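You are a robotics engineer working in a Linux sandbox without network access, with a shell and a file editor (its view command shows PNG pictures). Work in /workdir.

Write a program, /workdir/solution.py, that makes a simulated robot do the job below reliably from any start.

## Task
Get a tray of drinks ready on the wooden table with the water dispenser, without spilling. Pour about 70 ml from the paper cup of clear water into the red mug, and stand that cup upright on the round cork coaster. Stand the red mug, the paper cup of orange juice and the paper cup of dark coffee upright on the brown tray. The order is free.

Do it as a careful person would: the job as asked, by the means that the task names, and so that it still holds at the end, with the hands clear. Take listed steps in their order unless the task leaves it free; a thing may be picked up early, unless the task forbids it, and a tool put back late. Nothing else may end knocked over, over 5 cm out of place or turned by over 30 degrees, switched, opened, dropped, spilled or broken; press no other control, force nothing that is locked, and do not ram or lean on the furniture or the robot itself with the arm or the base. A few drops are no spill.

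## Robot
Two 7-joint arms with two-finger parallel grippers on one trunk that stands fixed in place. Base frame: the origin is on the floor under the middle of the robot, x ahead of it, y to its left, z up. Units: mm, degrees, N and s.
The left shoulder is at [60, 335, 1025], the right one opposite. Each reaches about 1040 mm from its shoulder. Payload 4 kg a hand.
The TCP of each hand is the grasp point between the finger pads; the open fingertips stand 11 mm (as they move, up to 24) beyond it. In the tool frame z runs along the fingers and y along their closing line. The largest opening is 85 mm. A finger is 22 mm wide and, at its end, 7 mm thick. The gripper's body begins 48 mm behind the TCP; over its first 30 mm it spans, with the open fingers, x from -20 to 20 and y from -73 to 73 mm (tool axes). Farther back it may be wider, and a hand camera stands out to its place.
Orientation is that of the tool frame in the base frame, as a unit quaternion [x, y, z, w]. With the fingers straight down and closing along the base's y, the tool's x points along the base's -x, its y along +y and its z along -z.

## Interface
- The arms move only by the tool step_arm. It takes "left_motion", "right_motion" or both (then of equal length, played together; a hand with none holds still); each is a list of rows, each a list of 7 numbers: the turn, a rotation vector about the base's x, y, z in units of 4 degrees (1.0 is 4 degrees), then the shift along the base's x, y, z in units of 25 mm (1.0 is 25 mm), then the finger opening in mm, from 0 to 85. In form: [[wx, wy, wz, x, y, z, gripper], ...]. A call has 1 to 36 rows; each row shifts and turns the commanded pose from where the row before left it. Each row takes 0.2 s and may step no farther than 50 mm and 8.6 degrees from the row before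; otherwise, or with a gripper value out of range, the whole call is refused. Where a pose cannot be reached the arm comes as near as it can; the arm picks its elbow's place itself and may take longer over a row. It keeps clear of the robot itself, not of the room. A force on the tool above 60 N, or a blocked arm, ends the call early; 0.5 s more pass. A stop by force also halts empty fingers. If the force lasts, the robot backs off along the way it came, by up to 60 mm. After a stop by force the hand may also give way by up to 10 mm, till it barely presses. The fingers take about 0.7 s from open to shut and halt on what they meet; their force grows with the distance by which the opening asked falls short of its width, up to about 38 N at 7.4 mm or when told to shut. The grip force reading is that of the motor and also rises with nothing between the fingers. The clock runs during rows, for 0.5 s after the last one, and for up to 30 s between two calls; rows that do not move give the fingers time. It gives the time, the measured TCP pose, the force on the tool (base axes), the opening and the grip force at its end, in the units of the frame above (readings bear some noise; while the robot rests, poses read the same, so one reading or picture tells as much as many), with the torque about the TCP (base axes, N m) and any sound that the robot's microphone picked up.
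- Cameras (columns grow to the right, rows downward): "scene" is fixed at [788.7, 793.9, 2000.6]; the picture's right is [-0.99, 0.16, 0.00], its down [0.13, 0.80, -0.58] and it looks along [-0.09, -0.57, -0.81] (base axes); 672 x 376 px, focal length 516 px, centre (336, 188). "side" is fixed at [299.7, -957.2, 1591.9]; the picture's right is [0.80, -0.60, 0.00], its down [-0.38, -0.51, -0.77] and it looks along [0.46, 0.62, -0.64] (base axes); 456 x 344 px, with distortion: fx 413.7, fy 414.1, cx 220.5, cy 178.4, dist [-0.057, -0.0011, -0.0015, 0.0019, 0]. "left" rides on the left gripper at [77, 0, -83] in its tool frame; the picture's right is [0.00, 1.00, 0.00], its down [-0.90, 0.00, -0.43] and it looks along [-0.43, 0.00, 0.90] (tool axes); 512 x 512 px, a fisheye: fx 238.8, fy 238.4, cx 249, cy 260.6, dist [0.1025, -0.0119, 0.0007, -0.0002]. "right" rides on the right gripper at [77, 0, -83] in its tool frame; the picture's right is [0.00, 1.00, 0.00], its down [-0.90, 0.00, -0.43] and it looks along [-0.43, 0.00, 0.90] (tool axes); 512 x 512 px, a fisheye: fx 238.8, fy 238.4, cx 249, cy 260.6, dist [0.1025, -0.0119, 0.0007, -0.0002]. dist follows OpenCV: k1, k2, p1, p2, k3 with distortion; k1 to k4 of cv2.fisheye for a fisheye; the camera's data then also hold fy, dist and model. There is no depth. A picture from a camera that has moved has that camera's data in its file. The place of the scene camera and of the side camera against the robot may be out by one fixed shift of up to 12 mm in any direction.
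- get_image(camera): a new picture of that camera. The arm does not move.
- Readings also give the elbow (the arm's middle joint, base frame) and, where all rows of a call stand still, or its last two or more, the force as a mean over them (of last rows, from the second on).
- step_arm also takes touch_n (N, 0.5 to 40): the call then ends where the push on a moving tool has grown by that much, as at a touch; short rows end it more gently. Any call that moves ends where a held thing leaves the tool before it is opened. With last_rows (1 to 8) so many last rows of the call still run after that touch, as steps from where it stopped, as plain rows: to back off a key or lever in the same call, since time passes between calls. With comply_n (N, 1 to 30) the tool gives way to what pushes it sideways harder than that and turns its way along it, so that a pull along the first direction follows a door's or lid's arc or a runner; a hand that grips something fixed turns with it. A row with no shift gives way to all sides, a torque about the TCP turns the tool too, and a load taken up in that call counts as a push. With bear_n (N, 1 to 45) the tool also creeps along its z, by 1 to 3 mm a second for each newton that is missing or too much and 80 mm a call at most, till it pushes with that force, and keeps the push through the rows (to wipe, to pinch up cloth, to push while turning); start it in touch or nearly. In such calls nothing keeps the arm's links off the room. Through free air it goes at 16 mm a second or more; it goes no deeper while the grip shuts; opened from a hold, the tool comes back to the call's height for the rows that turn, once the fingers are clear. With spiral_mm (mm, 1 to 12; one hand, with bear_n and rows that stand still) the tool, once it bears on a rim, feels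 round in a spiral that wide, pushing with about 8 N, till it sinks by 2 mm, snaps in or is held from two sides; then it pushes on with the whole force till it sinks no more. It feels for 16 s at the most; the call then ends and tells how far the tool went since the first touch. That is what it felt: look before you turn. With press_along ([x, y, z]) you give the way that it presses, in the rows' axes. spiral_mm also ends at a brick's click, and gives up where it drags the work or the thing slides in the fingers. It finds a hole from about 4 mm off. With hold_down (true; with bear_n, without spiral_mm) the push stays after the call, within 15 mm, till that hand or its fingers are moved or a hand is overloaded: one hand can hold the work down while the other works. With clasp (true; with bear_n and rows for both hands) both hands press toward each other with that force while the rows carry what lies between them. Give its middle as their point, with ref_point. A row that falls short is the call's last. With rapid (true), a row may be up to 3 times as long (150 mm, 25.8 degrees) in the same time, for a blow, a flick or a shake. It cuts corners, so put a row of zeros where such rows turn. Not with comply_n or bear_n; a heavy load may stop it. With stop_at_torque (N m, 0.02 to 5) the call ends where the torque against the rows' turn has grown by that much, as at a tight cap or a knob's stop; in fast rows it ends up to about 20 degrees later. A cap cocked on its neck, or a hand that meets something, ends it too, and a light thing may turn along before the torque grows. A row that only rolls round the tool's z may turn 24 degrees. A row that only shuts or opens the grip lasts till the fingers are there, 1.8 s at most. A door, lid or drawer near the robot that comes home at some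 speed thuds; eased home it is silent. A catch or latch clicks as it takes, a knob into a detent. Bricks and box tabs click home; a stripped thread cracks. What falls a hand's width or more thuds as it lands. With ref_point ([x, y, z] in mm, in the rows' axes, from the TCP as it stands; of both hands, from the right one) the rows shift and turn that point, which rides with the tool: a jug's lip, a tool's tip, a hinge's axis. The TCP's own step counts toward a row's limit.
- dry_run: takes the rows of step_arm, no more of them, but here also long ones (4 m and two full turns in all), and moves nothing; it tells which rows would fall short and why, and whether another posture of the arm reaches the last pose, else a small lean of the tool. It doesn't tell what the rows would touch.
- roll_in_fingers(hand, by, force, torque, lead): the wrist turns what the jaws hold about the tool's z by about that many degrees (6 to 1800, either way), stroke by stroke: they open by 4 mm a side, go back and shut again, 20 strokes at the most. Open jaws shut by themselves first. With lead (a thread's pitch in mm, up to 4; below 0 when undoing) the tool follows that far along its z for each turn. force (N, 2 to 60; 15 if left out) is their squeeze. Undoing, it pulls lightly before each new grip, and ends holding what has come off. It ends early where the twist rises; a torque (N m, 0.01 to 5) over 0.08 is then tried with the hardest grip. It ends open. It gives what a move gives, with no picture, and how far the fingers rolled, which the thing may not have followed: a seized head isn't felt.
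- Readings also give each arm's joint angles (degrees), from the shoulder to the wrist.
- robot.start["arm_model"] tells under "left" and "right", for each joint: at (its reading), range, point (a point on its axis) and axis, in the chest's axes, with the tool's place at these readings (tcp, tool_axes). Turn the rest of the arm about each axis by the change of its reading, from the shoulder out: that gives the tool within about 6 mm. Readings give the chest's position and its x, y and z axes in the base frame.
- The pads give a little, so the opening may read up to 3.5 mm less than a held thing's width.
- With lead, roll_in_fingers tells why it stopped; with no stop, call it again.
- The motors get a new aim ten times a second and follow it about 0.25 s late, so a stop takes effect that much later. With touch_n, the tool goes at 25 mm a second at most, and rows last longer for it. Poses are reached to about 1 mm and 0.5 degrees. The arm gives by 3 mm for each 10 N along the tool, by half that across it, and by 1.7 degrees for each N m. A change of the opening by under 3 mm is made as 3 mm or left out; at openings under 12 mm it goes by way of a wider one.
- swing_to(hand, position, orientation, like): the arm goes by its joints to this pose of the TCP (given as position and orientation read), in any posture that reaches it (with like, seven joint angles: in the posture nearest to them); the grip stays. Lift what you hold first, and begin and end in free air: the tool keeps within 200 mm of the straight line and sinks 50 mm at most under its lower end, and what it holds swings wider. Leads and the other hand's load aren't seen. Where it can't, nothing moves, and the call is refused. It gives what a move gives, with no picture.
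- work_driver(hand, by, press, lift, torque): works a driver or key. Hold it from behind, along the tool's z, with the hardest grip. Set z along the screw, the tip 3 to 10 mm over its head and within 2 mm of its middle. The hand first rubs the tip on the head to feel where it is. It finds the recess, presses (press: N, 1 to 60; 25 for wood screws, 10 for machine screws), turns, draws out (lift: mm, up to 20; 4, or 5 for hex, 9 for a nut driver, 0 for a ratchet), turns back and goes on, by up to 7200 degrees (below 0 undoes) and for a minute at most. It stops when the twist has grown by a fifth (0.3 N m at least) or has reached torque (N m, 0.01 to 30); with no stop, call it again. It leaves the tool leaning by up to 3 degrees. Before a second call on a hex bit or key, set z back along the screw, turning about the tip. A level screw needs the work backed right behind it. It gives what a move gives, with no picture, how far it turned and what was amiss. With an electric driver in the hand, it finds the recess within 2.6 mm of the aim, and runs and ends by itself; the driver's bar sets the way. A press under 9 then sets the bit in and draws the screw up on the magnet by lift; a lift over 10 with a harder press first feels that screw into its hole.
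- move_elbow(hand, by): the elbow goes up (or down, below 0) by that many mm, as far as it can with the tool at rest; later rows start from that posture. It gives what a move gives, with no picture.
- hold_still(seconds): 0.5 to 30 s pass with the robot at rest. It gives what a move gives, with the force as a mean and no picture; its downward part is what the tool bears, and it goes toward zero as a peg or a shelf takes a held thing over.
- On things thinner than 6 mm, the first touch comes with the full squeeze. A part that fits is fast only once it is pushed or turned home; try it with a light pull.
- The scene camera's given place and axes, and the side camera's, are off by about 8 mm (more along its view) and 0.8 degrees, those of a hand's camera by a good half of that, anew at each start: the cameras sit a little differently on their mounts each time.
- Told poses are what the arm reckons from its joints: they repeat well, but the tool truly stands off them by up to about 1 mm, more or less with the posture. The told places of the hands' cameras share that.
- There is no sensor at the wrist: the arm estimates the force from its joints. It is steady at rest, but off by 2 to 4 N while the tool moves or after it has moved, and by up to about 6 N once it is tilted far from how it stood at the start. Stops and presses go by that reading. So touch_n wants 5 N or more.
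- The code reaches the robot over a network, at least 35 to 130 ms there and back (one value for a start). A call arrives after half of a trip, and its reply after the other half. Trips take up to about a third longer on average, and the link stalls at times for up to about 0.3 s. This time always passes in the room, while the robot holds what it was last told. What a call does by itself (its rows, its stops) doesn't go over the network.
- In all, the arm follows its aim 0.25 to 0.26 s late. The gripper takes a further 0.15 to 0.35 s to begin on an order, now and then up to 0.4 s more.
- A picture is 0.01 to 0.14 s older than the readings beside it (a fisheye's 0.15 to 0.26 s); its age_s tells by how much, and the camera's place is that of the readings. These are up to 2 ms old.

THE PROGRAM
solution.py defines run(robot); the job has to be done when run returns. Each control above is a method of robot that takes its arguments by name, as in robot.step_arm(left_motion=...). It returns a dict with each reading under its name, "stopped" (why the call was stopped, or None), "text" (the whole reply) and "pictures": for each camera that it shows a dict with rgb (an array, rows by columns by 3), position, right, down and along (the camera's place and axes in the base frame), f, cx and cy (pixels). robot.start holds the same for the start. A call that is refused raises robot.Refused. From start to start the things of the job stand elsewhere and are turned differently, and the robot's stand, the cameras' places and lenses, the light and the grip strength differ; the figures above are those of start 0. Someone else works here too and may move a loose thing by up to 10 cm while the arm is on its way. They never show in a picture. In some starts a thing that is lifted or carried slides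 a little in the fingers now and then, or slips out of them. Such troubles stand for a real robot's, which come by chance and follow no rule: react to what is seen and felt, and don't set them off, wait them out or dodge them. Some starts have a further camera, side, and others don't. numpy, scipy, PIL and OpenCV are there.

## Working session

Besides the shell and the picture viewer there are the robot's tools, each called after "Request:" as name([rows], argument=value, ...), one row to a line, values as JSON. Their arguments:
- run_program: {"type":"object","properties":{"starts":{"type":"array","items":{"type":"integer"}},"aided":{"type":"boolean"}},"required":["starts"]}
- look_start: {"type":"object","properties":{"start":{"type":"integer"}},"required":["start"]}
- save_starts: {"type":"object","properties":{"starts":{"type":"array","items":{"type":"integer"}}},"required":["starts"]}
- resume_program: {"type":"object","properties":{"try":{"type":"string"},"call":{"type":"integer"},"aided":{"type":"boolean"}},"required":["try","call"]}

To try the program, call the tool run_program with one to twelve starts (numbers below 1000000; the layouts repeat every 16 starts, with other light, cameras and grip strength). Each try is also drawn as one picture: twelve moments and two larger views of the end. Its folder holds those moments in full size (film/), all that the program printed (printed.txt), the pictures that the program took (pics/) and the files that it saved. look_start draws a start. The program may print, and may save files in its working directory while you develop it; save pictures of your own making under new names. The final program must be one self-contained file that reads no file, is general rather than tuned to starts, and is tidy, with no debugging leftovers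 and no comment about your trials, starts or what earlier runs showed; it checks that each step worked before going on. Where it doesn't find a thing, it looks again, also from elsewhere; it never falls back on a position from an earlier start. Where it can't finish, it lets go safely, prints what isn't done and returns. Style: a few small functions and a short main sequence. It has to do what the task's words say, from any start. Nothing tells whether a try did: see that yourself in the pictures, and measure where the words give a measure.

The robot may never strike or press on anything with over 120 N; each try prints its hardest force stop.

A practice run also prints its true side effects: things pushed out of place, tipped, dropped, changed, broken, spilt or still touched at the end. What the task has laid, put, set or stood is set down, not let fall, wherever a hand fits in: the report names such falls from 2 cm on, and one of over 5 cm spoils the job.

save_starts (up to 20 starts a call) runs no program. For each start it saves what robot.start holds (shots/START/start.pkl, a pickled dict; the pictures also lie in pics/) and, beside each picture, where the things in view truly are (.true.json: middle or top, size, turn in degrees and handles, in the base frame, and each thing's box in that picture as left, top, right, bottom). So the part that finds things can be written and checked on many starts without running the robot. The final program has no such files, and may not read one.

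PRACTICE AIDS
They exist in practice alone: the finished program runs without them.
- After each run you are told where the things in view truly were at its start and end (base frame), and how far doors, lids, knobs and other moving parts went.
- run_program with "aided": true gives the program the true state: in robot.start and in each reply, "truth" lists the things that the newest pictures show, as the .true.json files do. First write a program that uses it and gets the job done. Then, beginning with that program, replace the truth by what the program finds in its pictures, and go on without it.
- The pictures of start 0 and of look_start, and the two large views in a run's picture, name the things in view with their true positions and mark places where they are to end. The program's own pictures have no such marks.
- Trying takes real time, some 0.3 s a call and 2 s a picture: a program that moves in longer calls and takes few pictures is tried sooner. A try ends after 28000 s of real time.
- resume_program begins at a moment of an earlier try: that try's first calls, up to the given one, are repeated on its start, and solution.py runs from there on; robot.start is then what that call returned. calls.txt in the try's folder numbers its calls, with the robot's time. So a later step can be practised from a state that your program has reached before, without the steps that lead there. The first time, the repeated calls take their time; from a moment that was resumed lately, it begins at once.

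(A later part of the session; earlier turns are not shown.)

```bash
cd /workdir && cat src/b_plan.py; cat dev/e_rep3.py
```

```text
# ---------------------------------------------------------------- what stands where

WANTED_ML = 70.0
DRINKS = ("juice", "coffee", "water", "mug")
TRAY_SLOTS = np.array([[-82.0, -36, 0], [0, 36, 0], [82, -36, 0]])
TABLE_CELLS = grid([650, -300, TABLE], 900, 10)

# A grasp tells where a held vessel's rim is: ahead of the TCP, to its left and above it.
# The water is held near its centre of mass, where it does not turn in the fingers when it is tilted.
GRASPS = {"juice": (0.0, 0, 21), "coffee": (0.0, 0, 21), "water": (8.0, 0, 36), "mug": (0.0, 0, 21)}
OPEN, GRIP = 85.0, {"juice": 60.0, "coffee": 60.0, "water": 56.0, "mug": 66.0}
Load = namedtuple("Load", "name grasp pitch handle")


def size(name):
    """Radius and height of a vessel."""
    return (MUG_R, MUG_H) if "mug" in name else (CUP_R, CUP_H)


class Scene:
    """What is known of the table. at holds the middle of each vessel's foot, of the coaster, the tray and the taps."""

    def __init__(self):
        self.at, self.doubt = {}, {}
        self.tray_yaw = None
        self.handle_votes = np.zeros(len(HANDLE_WAYS))
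        self.wood = np.zeros(TABLE_CELLS.shape[:2], bool)
        self.given_up, self.failed_jobs, self.relays = set(), [], Counter()
        self.load, self.grasp_error, self.oval = None, 0.0, 1.0
        self.first_depth, self.poured_ml, self.missed = None, 0.0, False

    @property
    def poured(self):
        return self.poured_ml > WANTED_ML - 5

    @property
    def held(self):
        return self.load and self.load.name

    def grasp(self, name):
        return self.load.grasp if name == self.held else GRASPS[name]

    @property
    def slid(self):
        """How far the held vessel's rim has moved in the fingers: ahead, to the left and up."""
        return self.load.grasp - GRASPS[self.held]

    @property
    def badly_held(self):
        return np.linalg.norm(self.slid) > 14

    @property
    def handle(self):
        return HANDLE_WAYS[self.handle_votes.argmax()]

    def with_moved(self, name, place):
        scene = copy.copy(self)
        scene.at = {**self.at, name: place}
        return scene

    def with_load(self, load):
        scene = copy.copy(self)
        scene.load = load
        return scene

    def on_tray_axes(self, points):
        return (points - self.at["tray"]) @ turn(self.tray_yaw * UP)

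    def support(self, point):
        """The height of what a vessel at that point stands on."""
        if "coaster" in self.at and flat(point - self.at["coaster"]) < COASTER_R:
            return TABLE + COASTER_H
        on_tray = "tray" in self.at and (abs(self.on_tray_axes(point)[:2]) < np.add(TRAY_HALF, TRAY_CORNER)).all()
        return TABLE + TRAY_FLOOR * on_tray

    def vessels_at(self, place, within=40):
        return {name for name in DRINKS if name in self.at and name != self.held and flat(self.at[name] - place) < within}

    def tray_slots(self):
        """Three places in a zigzag on the tray; of the two zigzags the one more in use, or else the farther one."""
        patterns = [self.at["tray"] + (TRAY_SLOTS * [1, side, 1]) @ turn(self.tray_yaw * UP).T for side in (1, -1)]
        return max(patterns, key=lambda slots: (sum(len(self.vessels_at(slot)) for slot in slots),
                                                flat(slots - SHOULDER["right"]).sum()))

    def is_home(self, name):
        """Whether a vessel is finished with. One that is on the tray but off its slots is so once all are there."""
        if name == "water":
            return self.poured and flat(self.at[name] - self.at["coaster"]) < 14
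        on_tray = {other for other in DRINKS if (abs(self.on_tray_axes(self.at[other])[:2]) < [96, 50]).all()}
        in_slot = flat(self.tray_slots() - self.at[name]).min() < 15
        return (self.poured or name != "mug") and name in on_tray and (in_slot or on_tray >= {"juice", "coffee", "mug"})

    def pending(self):
        """The vessels that are not yet where they are to end, and with which one can still go on."""
        if self.given_up & {"coaster", "tray"}:
            return []
        stuck = {"water", "mug"} if self.given_up & {"water", "mug"} and not self.poured else set()
        return [name for name in DRINKS if name not in stuck | self.given_up and not self.is_home(name)]

    def homes(self, name):
        """The free places where a vessel may end, with costs that have far tray slots filled first and the mug come last."""
        if name == "water":
            return [(self.at["coaster"], 0)]
        slots = [slot for slot in self.tray_slots() if not self.vessels_at(slot, 90) - {name}]
        away = [flat(slot - SHOULDER["right"]) for slot in slots]
        wait = 100 if name == "mug" and len(slots) > 1 else 0
        return [(slot, wait + 0.4 * (max(away) - distance)) for slot, distance in zip(slots, away)]

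    def bare_spots(self, name):
        """Places on bare table with room to set a vessel down."""
        wood = ndimage.binary_closing(self.wood, iterations=2)
        spots = TABLE_CELLS[::5, ::5][ndimage.distance_transform_edt(wood)[::5, ::5] >= 6.5]
        beside_tray = flat(np.maximum(abs(self.on_tray_axes(spots)) - [*TRAY_HALF, 0], 0)) > TRAY_CORNER + 70
        roomy = self.clearance(spots[:, None], np.array([MUG_R]), name) > 40
        return spots[beside_tray & roomy & (flat(spots - self.at["coaster"]) > COASTER_R + 70)]

    def posts(self, without):
        """The obstacles as rows of: middle x, y, top, half length, half width, and the radius added round that."""
        x, y, _ = self.at["taps"]
        rows = [[x + 122, y, TABLE + 390, 118, 119, 20], [x + 819, y, 3000, 500, 3000, 0]]
        for name in {*DRINKS, "other mug"} & set(self.at) - {without}:
            radius, height = size(name)
            rows.append([*(self.at[name] + height * UP), 0, 0, radius])
            if "mug" in name:
                rows += handle_posts(self.at[name], self.handle if name == "mug" else -90)
        return np.array(rows)

    def clearance(self, centres, radii, without):
        return clearance(centres, radii, self.posts(without))


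def handle_posts(foot, way):
    return [[*(foot + out * heading(way) + (MUG_H - 13) * UP), 0, 0, 9] for out in (50, 68)]


def clearance(centres, radii, posts):
    """The least gap between a set of balls (the last but one axis of centres) and upright posts."""
    offset = centres[..., None, :] - posts[:, :3]
    aside = flat(np.maximum(abs(offset[..., :2]) - posts[:, 3:5], 0)) - posts[:, 5]
    above = offset[..., 2]
    gap = np.where((aside > 0) & (above > 0), np.hypot(aside, above), np.maximum(aside, above))
    return (gap.min(-1) - radii).min(-1)


# ---------------------------------------------------------------- planning

SHOULDER = {"left": np.array([60.0, 335, 1025]), "right": np.array([60.0, -335, 1025])}
HAND_LENGTH = 309.5
STAND_OFF, FIRST_LIFT, LIFT, LIFTING_REACH = 56.0, 14.0, 125.0, 920.0
PITCHES, AZIMUTHS, POUR_SIDES = np.arange(20, 61, 10), np.arange(-180, 180, 10), np.array([-65, -45, -20, 20, 45, 65])
Job = namedtuple("Job", "cost hand name pitch azimuth place")
Stance = namedtuple("Stance", "high low around raised lifted")


def tool_axes(azimuth, pitch):
    """Tool orientations with the fingers pitched down, closing level, and the camera on top."""
    azimuth, pitch = np.broadcast_arrays(azimuth, np.radians(pitch))
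    cos, sin = np.cos(pitch)[..., None], np.sin(pitch)[..., None]
    ahead = heading(azimuth)
    return np.stack([sin * ahead + cos * UP, heading(azimuth - 90), cos * ahead - sin * UP], -1)


def stance(scene, hand, name, foot, azimuth):
    """The TCP's places at a vessel: high before it, low before it, round it, with it just raised and with it lifted.

    A rim that has moved ahead in the fingers has done so by leaning, so the foot is still where it was gripped.
    At full stretch the arm cannot raise a load, so a far vessel is drawn in meanwhile.
    """
    around = foot + size(name)[1] * UP - turned([GRASPS[name][0], *scene.grasp(name)[1:]], azimuth)
    back, reach = around - STAND_OFF * heading(azimuth), around - SHOULDER[hand]
    drawn = around - np.maximum(flat(reach) - LIFTING_REACH, 0)[..., None] * heading(bearing(reach))
    return Stance(back + LIFT * UP, back + (GRASPS[name][2] + 35) * UP, around, drawn + FIRST_LIFT * UP, drawn + LIFT * UP)


def gripper_balls(opening=OPEN):
    """Balls (x, y, z, radius), in tool axes, round the gripper and the wrist."""
    shut = (OPEN - opening) / 2
    pairs = ((0, 45 - shut, 2, 10), (0, 49 - shut, -16, 12), (0, 54 - 0.8 * shut, -33, 15), (0, 53 - 0.25 * shut, -62, 22),
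             (0, 20, -68, 22), (-42, 12, -92, 19), (-42, 12, -112, 19), (60, 25, -147, 30))
    singles = [[79, 0, -97, 29], [0, 0, -100, 40], [0, 0, -150, 40], [0, 0, -200, 44], [0, 0, -255, 48], [0, 0, -309, 55]]
    return np.array([[x, side * y, z, r] for side in (-1, 1) for x, y, z, r in pairs] + singles, float)


def hand_balls(load):
    """Balls round the gripper and what it holds."""
    if load is None:
        return gripper_balls()
    radius, height = size(load.name)
    centres = [load.grasp + (radius - height - 6) * UP] + [66 * heading(load.handle) - 25 * UP] * (load.name == "mug")
    return np.vstack([gripper_balls(), np.column_stack([centres @ tool_axes(0, load.pitch), [radius, 14][:len(centres)]])])


def pose_costs(scene, hand, name, tcp, axes, balls=None):
    """How awkward tool poses are; infinite where out of reach or too near to anything but the named vessel."""
    wrist = tcp - HAND_LENGTH * axes[..., 2] - SHOULDER[hand]
    slack = np.minimum(722 - np.linalg.norm(wrist, axis=-1), flat(wrist) - 255)
    bend = np.degrees(np.arccos(np.clip(np.sum(axes[..., 2] * (heading(bearing(wrist)) - 0.7 * UP), -1) / 1.221, -1, 1)))
    inward = bearing(wrist) * (-1 if hand == "left" else 1)
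    reached = (slack > 0) & (bend < 85) & (inward < 68)
    gap, balls = np.zeros(reached.shape), hand_balls(scene.load) if balls is None else balls
    centres = np.broadcast_to(tcp, wrist.shape)[reached][:, None] + balls[:, :3] @ np.swapaxes(axes[reached], 1, 2)
    gap[reached] = scene.clearance(centres, balls[:, 3], name)
    return gap_cost(gap) + 0.3 * np.maximum(50 - slack, 0) + (bend / 18) ** 2


def gap_cost(gap):
    return np.where(gap > 4, 0.1 * np.maximum(30 - gap, 0) ** 2, np.inf)


def stance_costs(scene, hand, name, foot, pitches=PITCHES):
    """By pitch and azimuth, the cost of taking or leaving a vessel at a place."""
    axes, places = tool_axes(AZIMUTHS, pitches[:, None]), stance(scene, hand, name, foot, AZIMUTHS)
    return np.max([pose_costs(scene, hand, name, tcp, axes) for tcp in (*places, (places.low + places.around) / 2)], 0)


def handle_in_way(scene, azimuth):
    """Whether a finger that comes along this azimuth meets the mug's handle from the side, and so turns it away."""
    return abs(abs(wrap(scene.handle - azimuth)) - 88) < 38


def pitch_costs(name):
    """The water's cup is held far under its rim, where it sits the more safely the less the fingers slope."""
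    return np.array([np.inf, 0, 15, 35, np.inf]) if name == "water" else ((PITCHES - 40) / 8) ** 2


def pick_costs(scene, hand, name):
    costs = stance_costs(scene, hand, name, scene.at[name]) + pitch_costs(name)[:, None]
    for job in scene.failed_jobs:
        costs[PITCHES == job.pitch, AZIMUTHS == job.azimuth] += 40 * ((job.hand, job.name) == (hand, name))
    if name != "mug":
        return costs
    axes, tcp = tool_axes(AZIMUTHS, PITCHES[:, None]), stance(scene, hand, name, scene.at[name], AZIMUTHS).around
    balls, handle = gripper_balls(), np.array(handle_posts(scene.at[name], scene.handle))
    passing = 0.5 * gap_cost(clearance(tcp[:, None] + balls[:, :3] @ np.swapaxes(axes, -1, -2), balls[:, 3], handle))
    stroke = np.max([pose_costs(scene, hand, name, tcp + ahead * heading(AZIMUTHS), axes) for ahead in (-STAND_OFF, 12)], 0)
    return costs + np.where(handle_in_way(scene, AZIMUTHS), 150 + abs(wrap(scene.handle - AZIMUTHS)) + stroke, passing)


def pour_pose(scene, azimuth, pitch, side, tilt, high=False):
    """The tool pose that tilts the held cup to that side of the azimuth, with its lip just over the mug, or high over it."""
    way = heading(azimuth + side)
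    tipped = turn(tilt * np.cross(UP, way).reshape(-1, 3)).reshape(way.shape + (3,))
    height = min(MUG_H + 14 + 27 / np.tan(np.radians(tilt + 7)) + 100 * high, CUP_H + LIFT)
    lip = scene.at["mug"] - 12 * way + height * UP
    to_lip = turned(scene.grasp("water"), azimuth) + CUP_R * way
    return lip - (tipped @ to_lip[..., None])[..., 0], tipped @ tool_axes(azimuth, pitch)


def pour_costs(scene, hand, pitches=PITCHES):
    """By pitch, azimuth and side, the cost of pouring into the mug. Sideways is best: that way the cup cannot swivel."""
    pitch, azimuth, side = np.meshgrid(pitches, AZIMUTHS, POUR_SIDES, indexing="ij")
    poses, balls = [pour_pose(scene, azimuth, pitch, side, tilt) for tilt in (0, 30, 55, 80)], gripper_balls(GRIP["water"])
    return np.max([pose_costs(scene, hand, "water", *pose, balls) for pose in poses], 0) + 1.5 * (50 - abs(side))


def jobs_to(scene, name, places, pouring=False):
    """The ways for one hand to bring a vessel to one of the (place, cost)."""
    for hand in SHOULDER:
        pick = pick_costs(scene, hand, name)
        costs = pick.min(1)
        if pouring and np.isfinite(costs).any():
            costs = costs + pour_costs(scene, hand).min((1, 2))
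        for place, extra in places if np.isfinite(costs).any() else ():
            total = costs + stance_costs(scene, hand, name, place).min(1) + extra
            yield from (Job(total[i], hand, name, PITCHES[i], AZIMUTHS[pick[i].argmin()], place)
                        for i in np.flatnonzero(np.isfinite(total)))


def direct_jobs(scene, name):
    """The jobs that finish with a vessel; for a mug that waits for its water, these are the water's."""
    name = "water" if name == "mug" and not scene.poured else name
    return list(jobs_to(scene, name, scene.homes(name), name == "water" and not scene.poured))


def relay_jobs(scene, name):
    """Jobs that set a vessel down on the table where it is easier to go on with."""
    if scene.relays[name] > 2:
        return []
    spots = [spot for spot in scene.bare_spots(name) if flat(spot - scene.at[name]) > 60
             and max(flat(spot - shoulder) for shoulder in SHOULDER.values()) < 1000]
    ease = [sum(np.minimum(np.sort(stance_costs(scene, hand, name, spot).min(0))[:10], 80).mean() for hand in SHOULDER)
            for spot in spots]
    places = []
    for i in np.argsort(ease)[:10]:
        after = min([600, *(job.cost for job in direct_jobs(scene.with_moved(name, spots[i]), name))])
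        places.append((spots[i], 30 + after + 0.5 * ease[i] + 100 * scene.relays[name]))
    return list(jobs_to(scene, name, places))


def plan(scene):
    """Yields what may be done next, the best first."""
    pending = scene.pending()
    jobs = sorted((job for name in pending if scene.poured or name != "mug" for job in direct_jobs(scene, name)), key=lambda job: job.cost)
    yield from (job for job in jobs if job.cost < 60)
    relays = [job for name in pending for job in relay_jobs(scene, name)]
    yield from sorted([job for job in jobs if job.cost >= 60] + relays, key=lambda job: job.cost)


def route(scene, hand, start, end):
    """Poses that lead from one level tool pose to another round the shoulder and past the obstacles, or None."""
    def polar(tcp, axes):
        wrist = tcp - HAND_LENGTH * axes[:, 2] - SHOULDER[hand]
        aside = wrap(bearing(axes[:, 1]) + 90 - bearing(wrist))
        return np.array([flat(wrist), bearing(wrist), wrist[2], aside, np.degrees(np.arctan2(-axes[2, 2], axes[2, 0]))])

    share = np.linspace(0, 1, 13)[:, None]
    detours = np.array([[-back, 0, up, aside, 0] for back in range(0, 300, 50) for up in (0, 70, 140) for aside in (0, -35, 35)])
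    steps = polar(*start) * (1 - share) + polar(*end) * share + np.sin(np.pi * share) * detours[:, None]
    radius, way, height, aside, pitch = np.moveaxis(steps, -1, 0)
    axes = tool_axes(way + aside, pitch)
    tcp = SHOULDER[hand] + radius[..., None] * heading(way) + height[..., None] * UP + HAND_LENGTH * axes[..., 2]
    costs = pose_costs(scene, hand, scene.held, tcp, axes)[:, 1:-1]
    costs = costs.max(1) + 0.05 * abs(detours).sum(1)
    best = costs.argmin()
    return [*zip(tcp[best, 1:-1], axes[best, 1:-1]), end] if np.isfinite(costs[best]) else None


def viewpoints(scene, hand, place, start):
    """Poses, at the start's pitch, whose camera sees a place past the fingers and what they hold; the best first."""
    axes = tool_axes(AZIMUTHS, np.degrees(np.arctan2(-start[1][2, 2], start[1][2, 0])))
    ends = []
    for ahead, aside in ((170, 230), (170, -230), (330, 0)) if scene.load else ((100, 0), (100, 130), (100, -130), (250, 0)):
        tcp = at_height(place, TABLE + 240) - turned((ahead, aside, 0), AZIMUTHS)
        costs = pose_costs(scene, hand, scene.held, tcp, axes) + 0.05 * (flat(tcp - start[0]) + flat(place - start[0]))
        ends += [(costs[i], tcp[i], axes[i]) for i in np.argsort(costs)[:6:5] if np.isfinite(costs[i])]
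    return [end[1:] for end in sorted(ends, key=lambda end: end[0])]


def best_few(costs, count):
    """The indices of the lowest finite costs."""
    return [np.unravel_index(i, costs.shape) for i in np.argsort(costs, axis=None)[:min(count, np.isfinite(costs).sum())]]


def ways_to_put(scene, hand, place):
    """The azimuths at which the held vessel can be stood at a place."""
    return [AZIMUTHS[i] for i in best_few(stance_costs(scene, hand, scene.held, place, np.array([scene.load.pitch]))[0], 4)]


def ways_to_pour(scene, hand):
    """The (azimuth, side) with which the held cup can be poured into the mug."""
    return [(AZIMUTHS[i], POUR_SIDES[j]) for i, j in best_few(pour_costs(scene, hand, np.array([scene.load.pitch]))[0], 6)]


def planned_load(scene, job):
    handle = wrap(scene.handle - job.azimuth)
    nudged = np.clip(handle, -58, 58) if handle_in_way(scene, job.azimuth) else handle
    return Load(job.name, np.array(GRASPS[job.name]), job.pitch, nudged)


def pours(scene, job):
    return job.name == "water" and not scene.poured and job.place[2] > TABLE


def rehearsal(scene, job, start):
    """The main poses of a whole job; None if there is no route for a part of it."""
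    hand, axes, pick = job.hand, tool_axes(job.azimuth, job.pitch), stance(scene, job.hand, job.name, scene.at[job.name], job.azimuth)
    loaded = scene.with_load(planned_load(scene, job))

    def extended(poses, scene, endings):
        paths = ((route(scene, hand, poses[-1], ending[0]), ending) for ending in endings if poses)
        return next((poses + path[1:-1:2] + ending for path, ending in paths if path), None)

    def putting(azimuth):
        put = stance(loaded, hand, job.name, job.place, azimuth)
        return [(tcp, tool_axes(azimuth, job.pitch)) for tcp in (put.lifted, put.around, put.high)]

    poses = extended([start], scene, [[(tcp, axes) for tcp in (pick.high, pick.around, pick.lifted)]])
    if pours(scene, job):
        poses = extended(poses, loaded, ([pour_pose(loaded, azimuth, job.pitch, side, tilt) for tilt in (0, 40, 80, 40, 0)]
                                         for azimuth, side in ways_to_pour(loaded, hand)))
    return extended(poses, loaded, map(putting, ways_to_put(loaded, hand, job.place)))
MODE=0
def _run(robot):
    arms,scene=Arms(robot),Scene(); h='right'; arms.opening[h]=60.0; scene.at['taps']=np.array([931.,-232,889])
    def say(t):
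        r=arms.reading; tcp,B=arms.pose(h); c=[t for t in r.get('truth') or [] if t['name']=='paper cup' and 'centre' in t]
        c=c and min(c,key=lambda t:flat(np.array(t['centre'])-tcp))
        print(t,r['t'],c and (((np.array(c['centre'])-tcp)@B).round(),c['tilt']),r[h+'_finger_gap'],r[h+'_gripper_force'],np.round(r[h+'_joint angles']).astype(int)[[0,2]],r['stopped'] and 'STOP')
    say('start'); a=arms.pose(h); b=(np.array([605.,-431,990]),tool_axes(20,40))
    for k,pace in enumerate((.3,.3,.5,.5,.7,.7,1,1,1,1,1,1)):
        arms.follow(h,route(scene,h,arms.pose(h),(b,a)[k%2]),pace); say(pace)
        if arms.reading[h+'_finger_gap']<60.3: break
```

```bash
cd /workdir && cat dev/hook.py dev/cl.py dev/wg.py; ls runs | tr '\n' ' '
```

```text
# ======== dev hook
import pickle as _pk, traceback as _tb, sys as _sys, time as _tm
_LOG=[]; _TXT=[]
np.set_printoptions(precision=1,suppress=True,linewidth=250)
class _Proxy:
    def __init__(s,r): s._r=r; s.start=r.start; s.Refused=r.Refused; s.last=r.start; s.n=0
    def __getattr__(s,k):
        f=getattr(s._r,k)
        def g(**kw):
            fr=_sys._getframe(1); st=[]
            while fr and len(st)<5: st.append('%s:%d'%(fr.f_code.co_name,fr.f_lineno)); fr=fr.f_back
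            s.n+=1
            try: r=f(**kw)
            except Exception as e: _TXT.append('%d REFUSED %s %s'%(s.n,k,e)); raise
            if k=='get_image':
                p=r['pictures'][kw['camera']]
                _LOG.append(dict(n=s.n,cam=kw['camera'],pic=dict(p),last={a:b for a,b in s.last.items() if a not in('pictures','arm_model')},truth=r.get('truth'),stack=st))
                _TXT.append('%d pic %s %s'%(s.n,kw['camera'],st[1:3]))
            elif k=='dry_run': _TXT.append('%d dry %s'%(s.n,r['text'][:300].replace('\n',' ')))
            else:
                s.last=r; h=kw.get('hand') or ('left' if 'left_motion' in kw else 'right' if 'right_motion' in kw else None)
                if h: _TXT.append('%d %.1f %s %s %s F%s gap %s/%s q%s e%d %s %s'%(s.n,r['t'],k,h,r[h+'_position'],r[h+'_wrist_force'],r[h+'_finger_gap'],r[h+'_gripper_force'],np.round(r[h+'_joint angles']).astype(int).tolist(),r[h+'_elbow'][2],r['stopped'] or '',[x for x in st if x[:3] not in('fol','go:')][:2]))
                ex=[l for l in r['text'].split('\n') if l and not l.startswith(('t:','left_','right_','chest')) and 'joints allow' not in l]
                if k=='hold_still': _TXT.append('%d %.1f hold %s'%(s.n,r['t'],' '.join('%s/%s'%(r[h+'_finger_gap'],r[h+'_gripper_force']) for h in SHOULDER if r[h+'_finger_gap']<84)))
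                if ex and (h or 'heard' in r['text']): _TXT.append('     ! '+' / '.join(ex)[:300])
            return r
        return g
def _wrap(name,show):
    f=globals().get(name)
    if f is None: return
    def g(*a,**k):
        r=f(*a,**k); t=show(r,*a,**k)
        if t: _TXT.append('  > '+t)
        return r
    globals()[name]=g
_wrap('next_job',lambda r,*a:'JOB %s %s p%d az%d %s c%d'%(r.hand,r.name,r.pitch,r.azimuth,r.place,r.cost))
_wrap('note',lambda r,scene,*a,**k:'note '+' '.join('%s%s'%(n,scene.at[n].round(1)) for n in sorted(r))+' handle %d'%scene.handle)
_wrap('calibrate',lambda r,v,m:_LOG.append(dict(mounts=[x.copy() for x in m])))
_wrap('water_depth',lambda r,*a:'depth %s'%(r and round(r,2)))
_wrap('tip',lambda r,*a:'TIP %s %s'%(r,np.round(a[3:],1)))
_wrap('read_level',lambda r,a,s,h:'LEVEL %.1f poured %.1f'%(r,s.poured_ml))
_wrap('see_grasp',lambda r,v,n,*a:'inhand %s %s'%(n,r and '%s %.2f'%(r[0].round(1),r[2])))
_run=run; _print=print
def print(*a): _TXT.append('  PRINT '+' '.join(map(str,a))); _print(*a)
def run(robot):
    try: _run(_Proxy(robot))
    except Exception: _TXT.append(_tb.format_exc()); _print(_tb.format_exc()[-500:])
    open('log.txt','w').write('\n'.join(_TXT)); _pk.dump(_LOG,open('log.pkl','wb'))
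def _mul(r,view,scene):
    rim=scene.at["mug"]+MUG_H*UP; c,rad,_,sh=fit_outline(view,view.white,rim,MUG_R); return 'UNDERLIP %s %s r%.1f sh%.2f'%(r,(c-rim).round(1),rad,sh)
_wrap('mug_under_lip',_mul)
"""compact log: cl.py RUN a b [q]  |  cl.py RUN (summary)"""
import sys,re
L=open('/workdir/runs/%s/log.txt'%sys.argv[1]).read().split('\n')
L=[re.sub(r'stops so far: \d+( / )?','',l) for l in L]; L=[l for l in L if l.strip()!='!']
n=0; out=[]; hold=[]
if len(sys.argv)<3:
    for l in L:
        m=re.match(r'(\d+) ',l); n=int(m[1]) if m else n
        if re.search(r'JOB|TIP|LEVEL|PRINT|REFUSED|Error| ! ',l):
            t=l.strip(' >!').replace('stopped in row','stop').replace(': the held thing left the tool; the commanded pose is now the measured one',' LEFT').replace(' hand)',')').replace('PRINT Trying again: ','AGAIN ')
            out.append(('\n' if 'JOB' in l else '')+'%d %s'%(n,re.sub(r' +',' ',t)[:110]))
    print(' | '.join(out)); sys.exit()
a,b=int(sys.argv[2]),int(sys.argv[3]); Q=len(sys.argv)>4
for l in L:
    m=re.match(r'(\d+) ',l); n=int(m[1]) if m else n
    if not a<=n<=b or ' pic ' in l or 'every row' in l: continue
    if ' hold' in l[:16]: hold.append(l.split('hold')[1].strip()); continue
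    if any(hold): out.append('h '+','.join(hold))
    hold=[]
    m=re.match(r'(\d+) ([\d.]+) (\w+) (\w+) (\[.*?\]) F(\[.*?\]) gap (\S+) q(\[.*?\]) e(\d+) (.*?) (\[.*)',l)
    if m:
        p=[round(x) for x in eval(m[5])]; fn=re.findall(r"'(\w+):",m[11]); F=eval(m[6])
        out.append('%s t%s %s%s%s g%s%s%s'%(m[1],m[2],fn[0] if fn else '',str(p).replace(' ',''),' F%s'%str([round(x) for x in F]).replace(' ','') if max(map(abs,F))>6 else '',m[7],' q'+m[8].replace(' ','') if Q else '',''))
    else: out.append(re.sub(r' +',' ',l.strip(' >!').replace('stopped in row','STOP').replace(': the held thing left the tool; the commanded pose is now the measured one',' LEFT'))[:150])
print(' | '.join(out))
import sys,re
for run in sys.argv[1:]:
    on=False; out=[]; last=None; F=[]
    for l in open('runs/%s/log.txt'%run):
        m=re.search(r'JOB (\w+) (\w+) p(\d+)',l)
        if m: on=m[2]=='water'; out.append('\n'+m[0]) if on else 0; last=None
        if not on: continue
        m=re.match(r"(\d+) [\d.]+ step_arm.*gap (\S+).*\['(\w+):",l)
        if m: out.append(m[3][:4]+(m[2] if m[3]=='grip' else ''))
        m=re.match(r'\d+ [\d.]+ hold ([\d.]+)/([\d.]+)',l)
        if m: F.append(float(m[2]))
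        m=re.search(r'inhand \w+ \[(.*?)\] ([\d.]+)',l)
        if m:
            g=[round(float(x)) for x in m[1].split()]
            if last is None or max(abs(a-b) for a,b in zip(g,last))>1: out.append('<%d,%d o%s F%.1f>'%(g[0],g[2],m[2],sum(F[-4:])/max(len(F[-4:]),1))); last=g
        if 'left the tool' in l and ' ! ' in l: out.append('LEFT')
        m=re.search(r'LEVEL.*',l)
        if m: out.append(m[0].replace('LEVEL ','L').replace(' poured ','/'))
    print(run,' '.join(out))
002_start0 003_start0 004_start0 004_start1 004_start2 004_start3 004_start4 004_start5 004_start6 004_start7 005_start10 005_start11 005_start12 005_start13 005_start14 005_start15 005_start8 005_start9 006_start0 007_start0 008_start0 008_start1 008_start2 008_start3 008_start4 008_start6 009_start0 010_start2 011_start2 012_start0 012_start4 012_start6 013_start3 013_start4 013_start5 014_start5 015_start5 016_start5 017_start0 017_start1 017_start3 017_start4 018_start1 018_start2 018_start5 018_start6 018_start7 018_start8 019_start5 019_start7 020_start7 021_start5 021_start7 022_start5 022_start7 023_start6 024_start6 025_start12 025_start6 025_start7 025_start9 026_start10 026_start11 026_start13 026_start14 026_start15 026_start9 027_start10 028_start1 028_start14 028_start5 028_start9 029_start100 029_start102 029_start104 029_start107 029_start111 029_start112 029_start114 029_start115 030_start0 030_start201 030_start202 030_start205 030_start206 030_start215 031_start301 031_start306 031_start307 032_start301 032_start307 032_start312 033_start323 033_start329 033_start334 034_start14 034_start334 035_start334 036_start334 037_start334 038_start334 039_start334 040_start334 040_start402 040_start407 040_start409 040_start410 040_start415 044_start401 044_start403 044_start404 044_start405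 044_start406 044_start408 044_start411 044_start412 044_start413 045_start1000 045_start1001 045_start1002 045_start1003 045_start1004 045_start1005 045_start1006 045_start1007 045_start1008 045_start1009 046_start1008 046_start416 046_start432 047_start416 048_start416 
```

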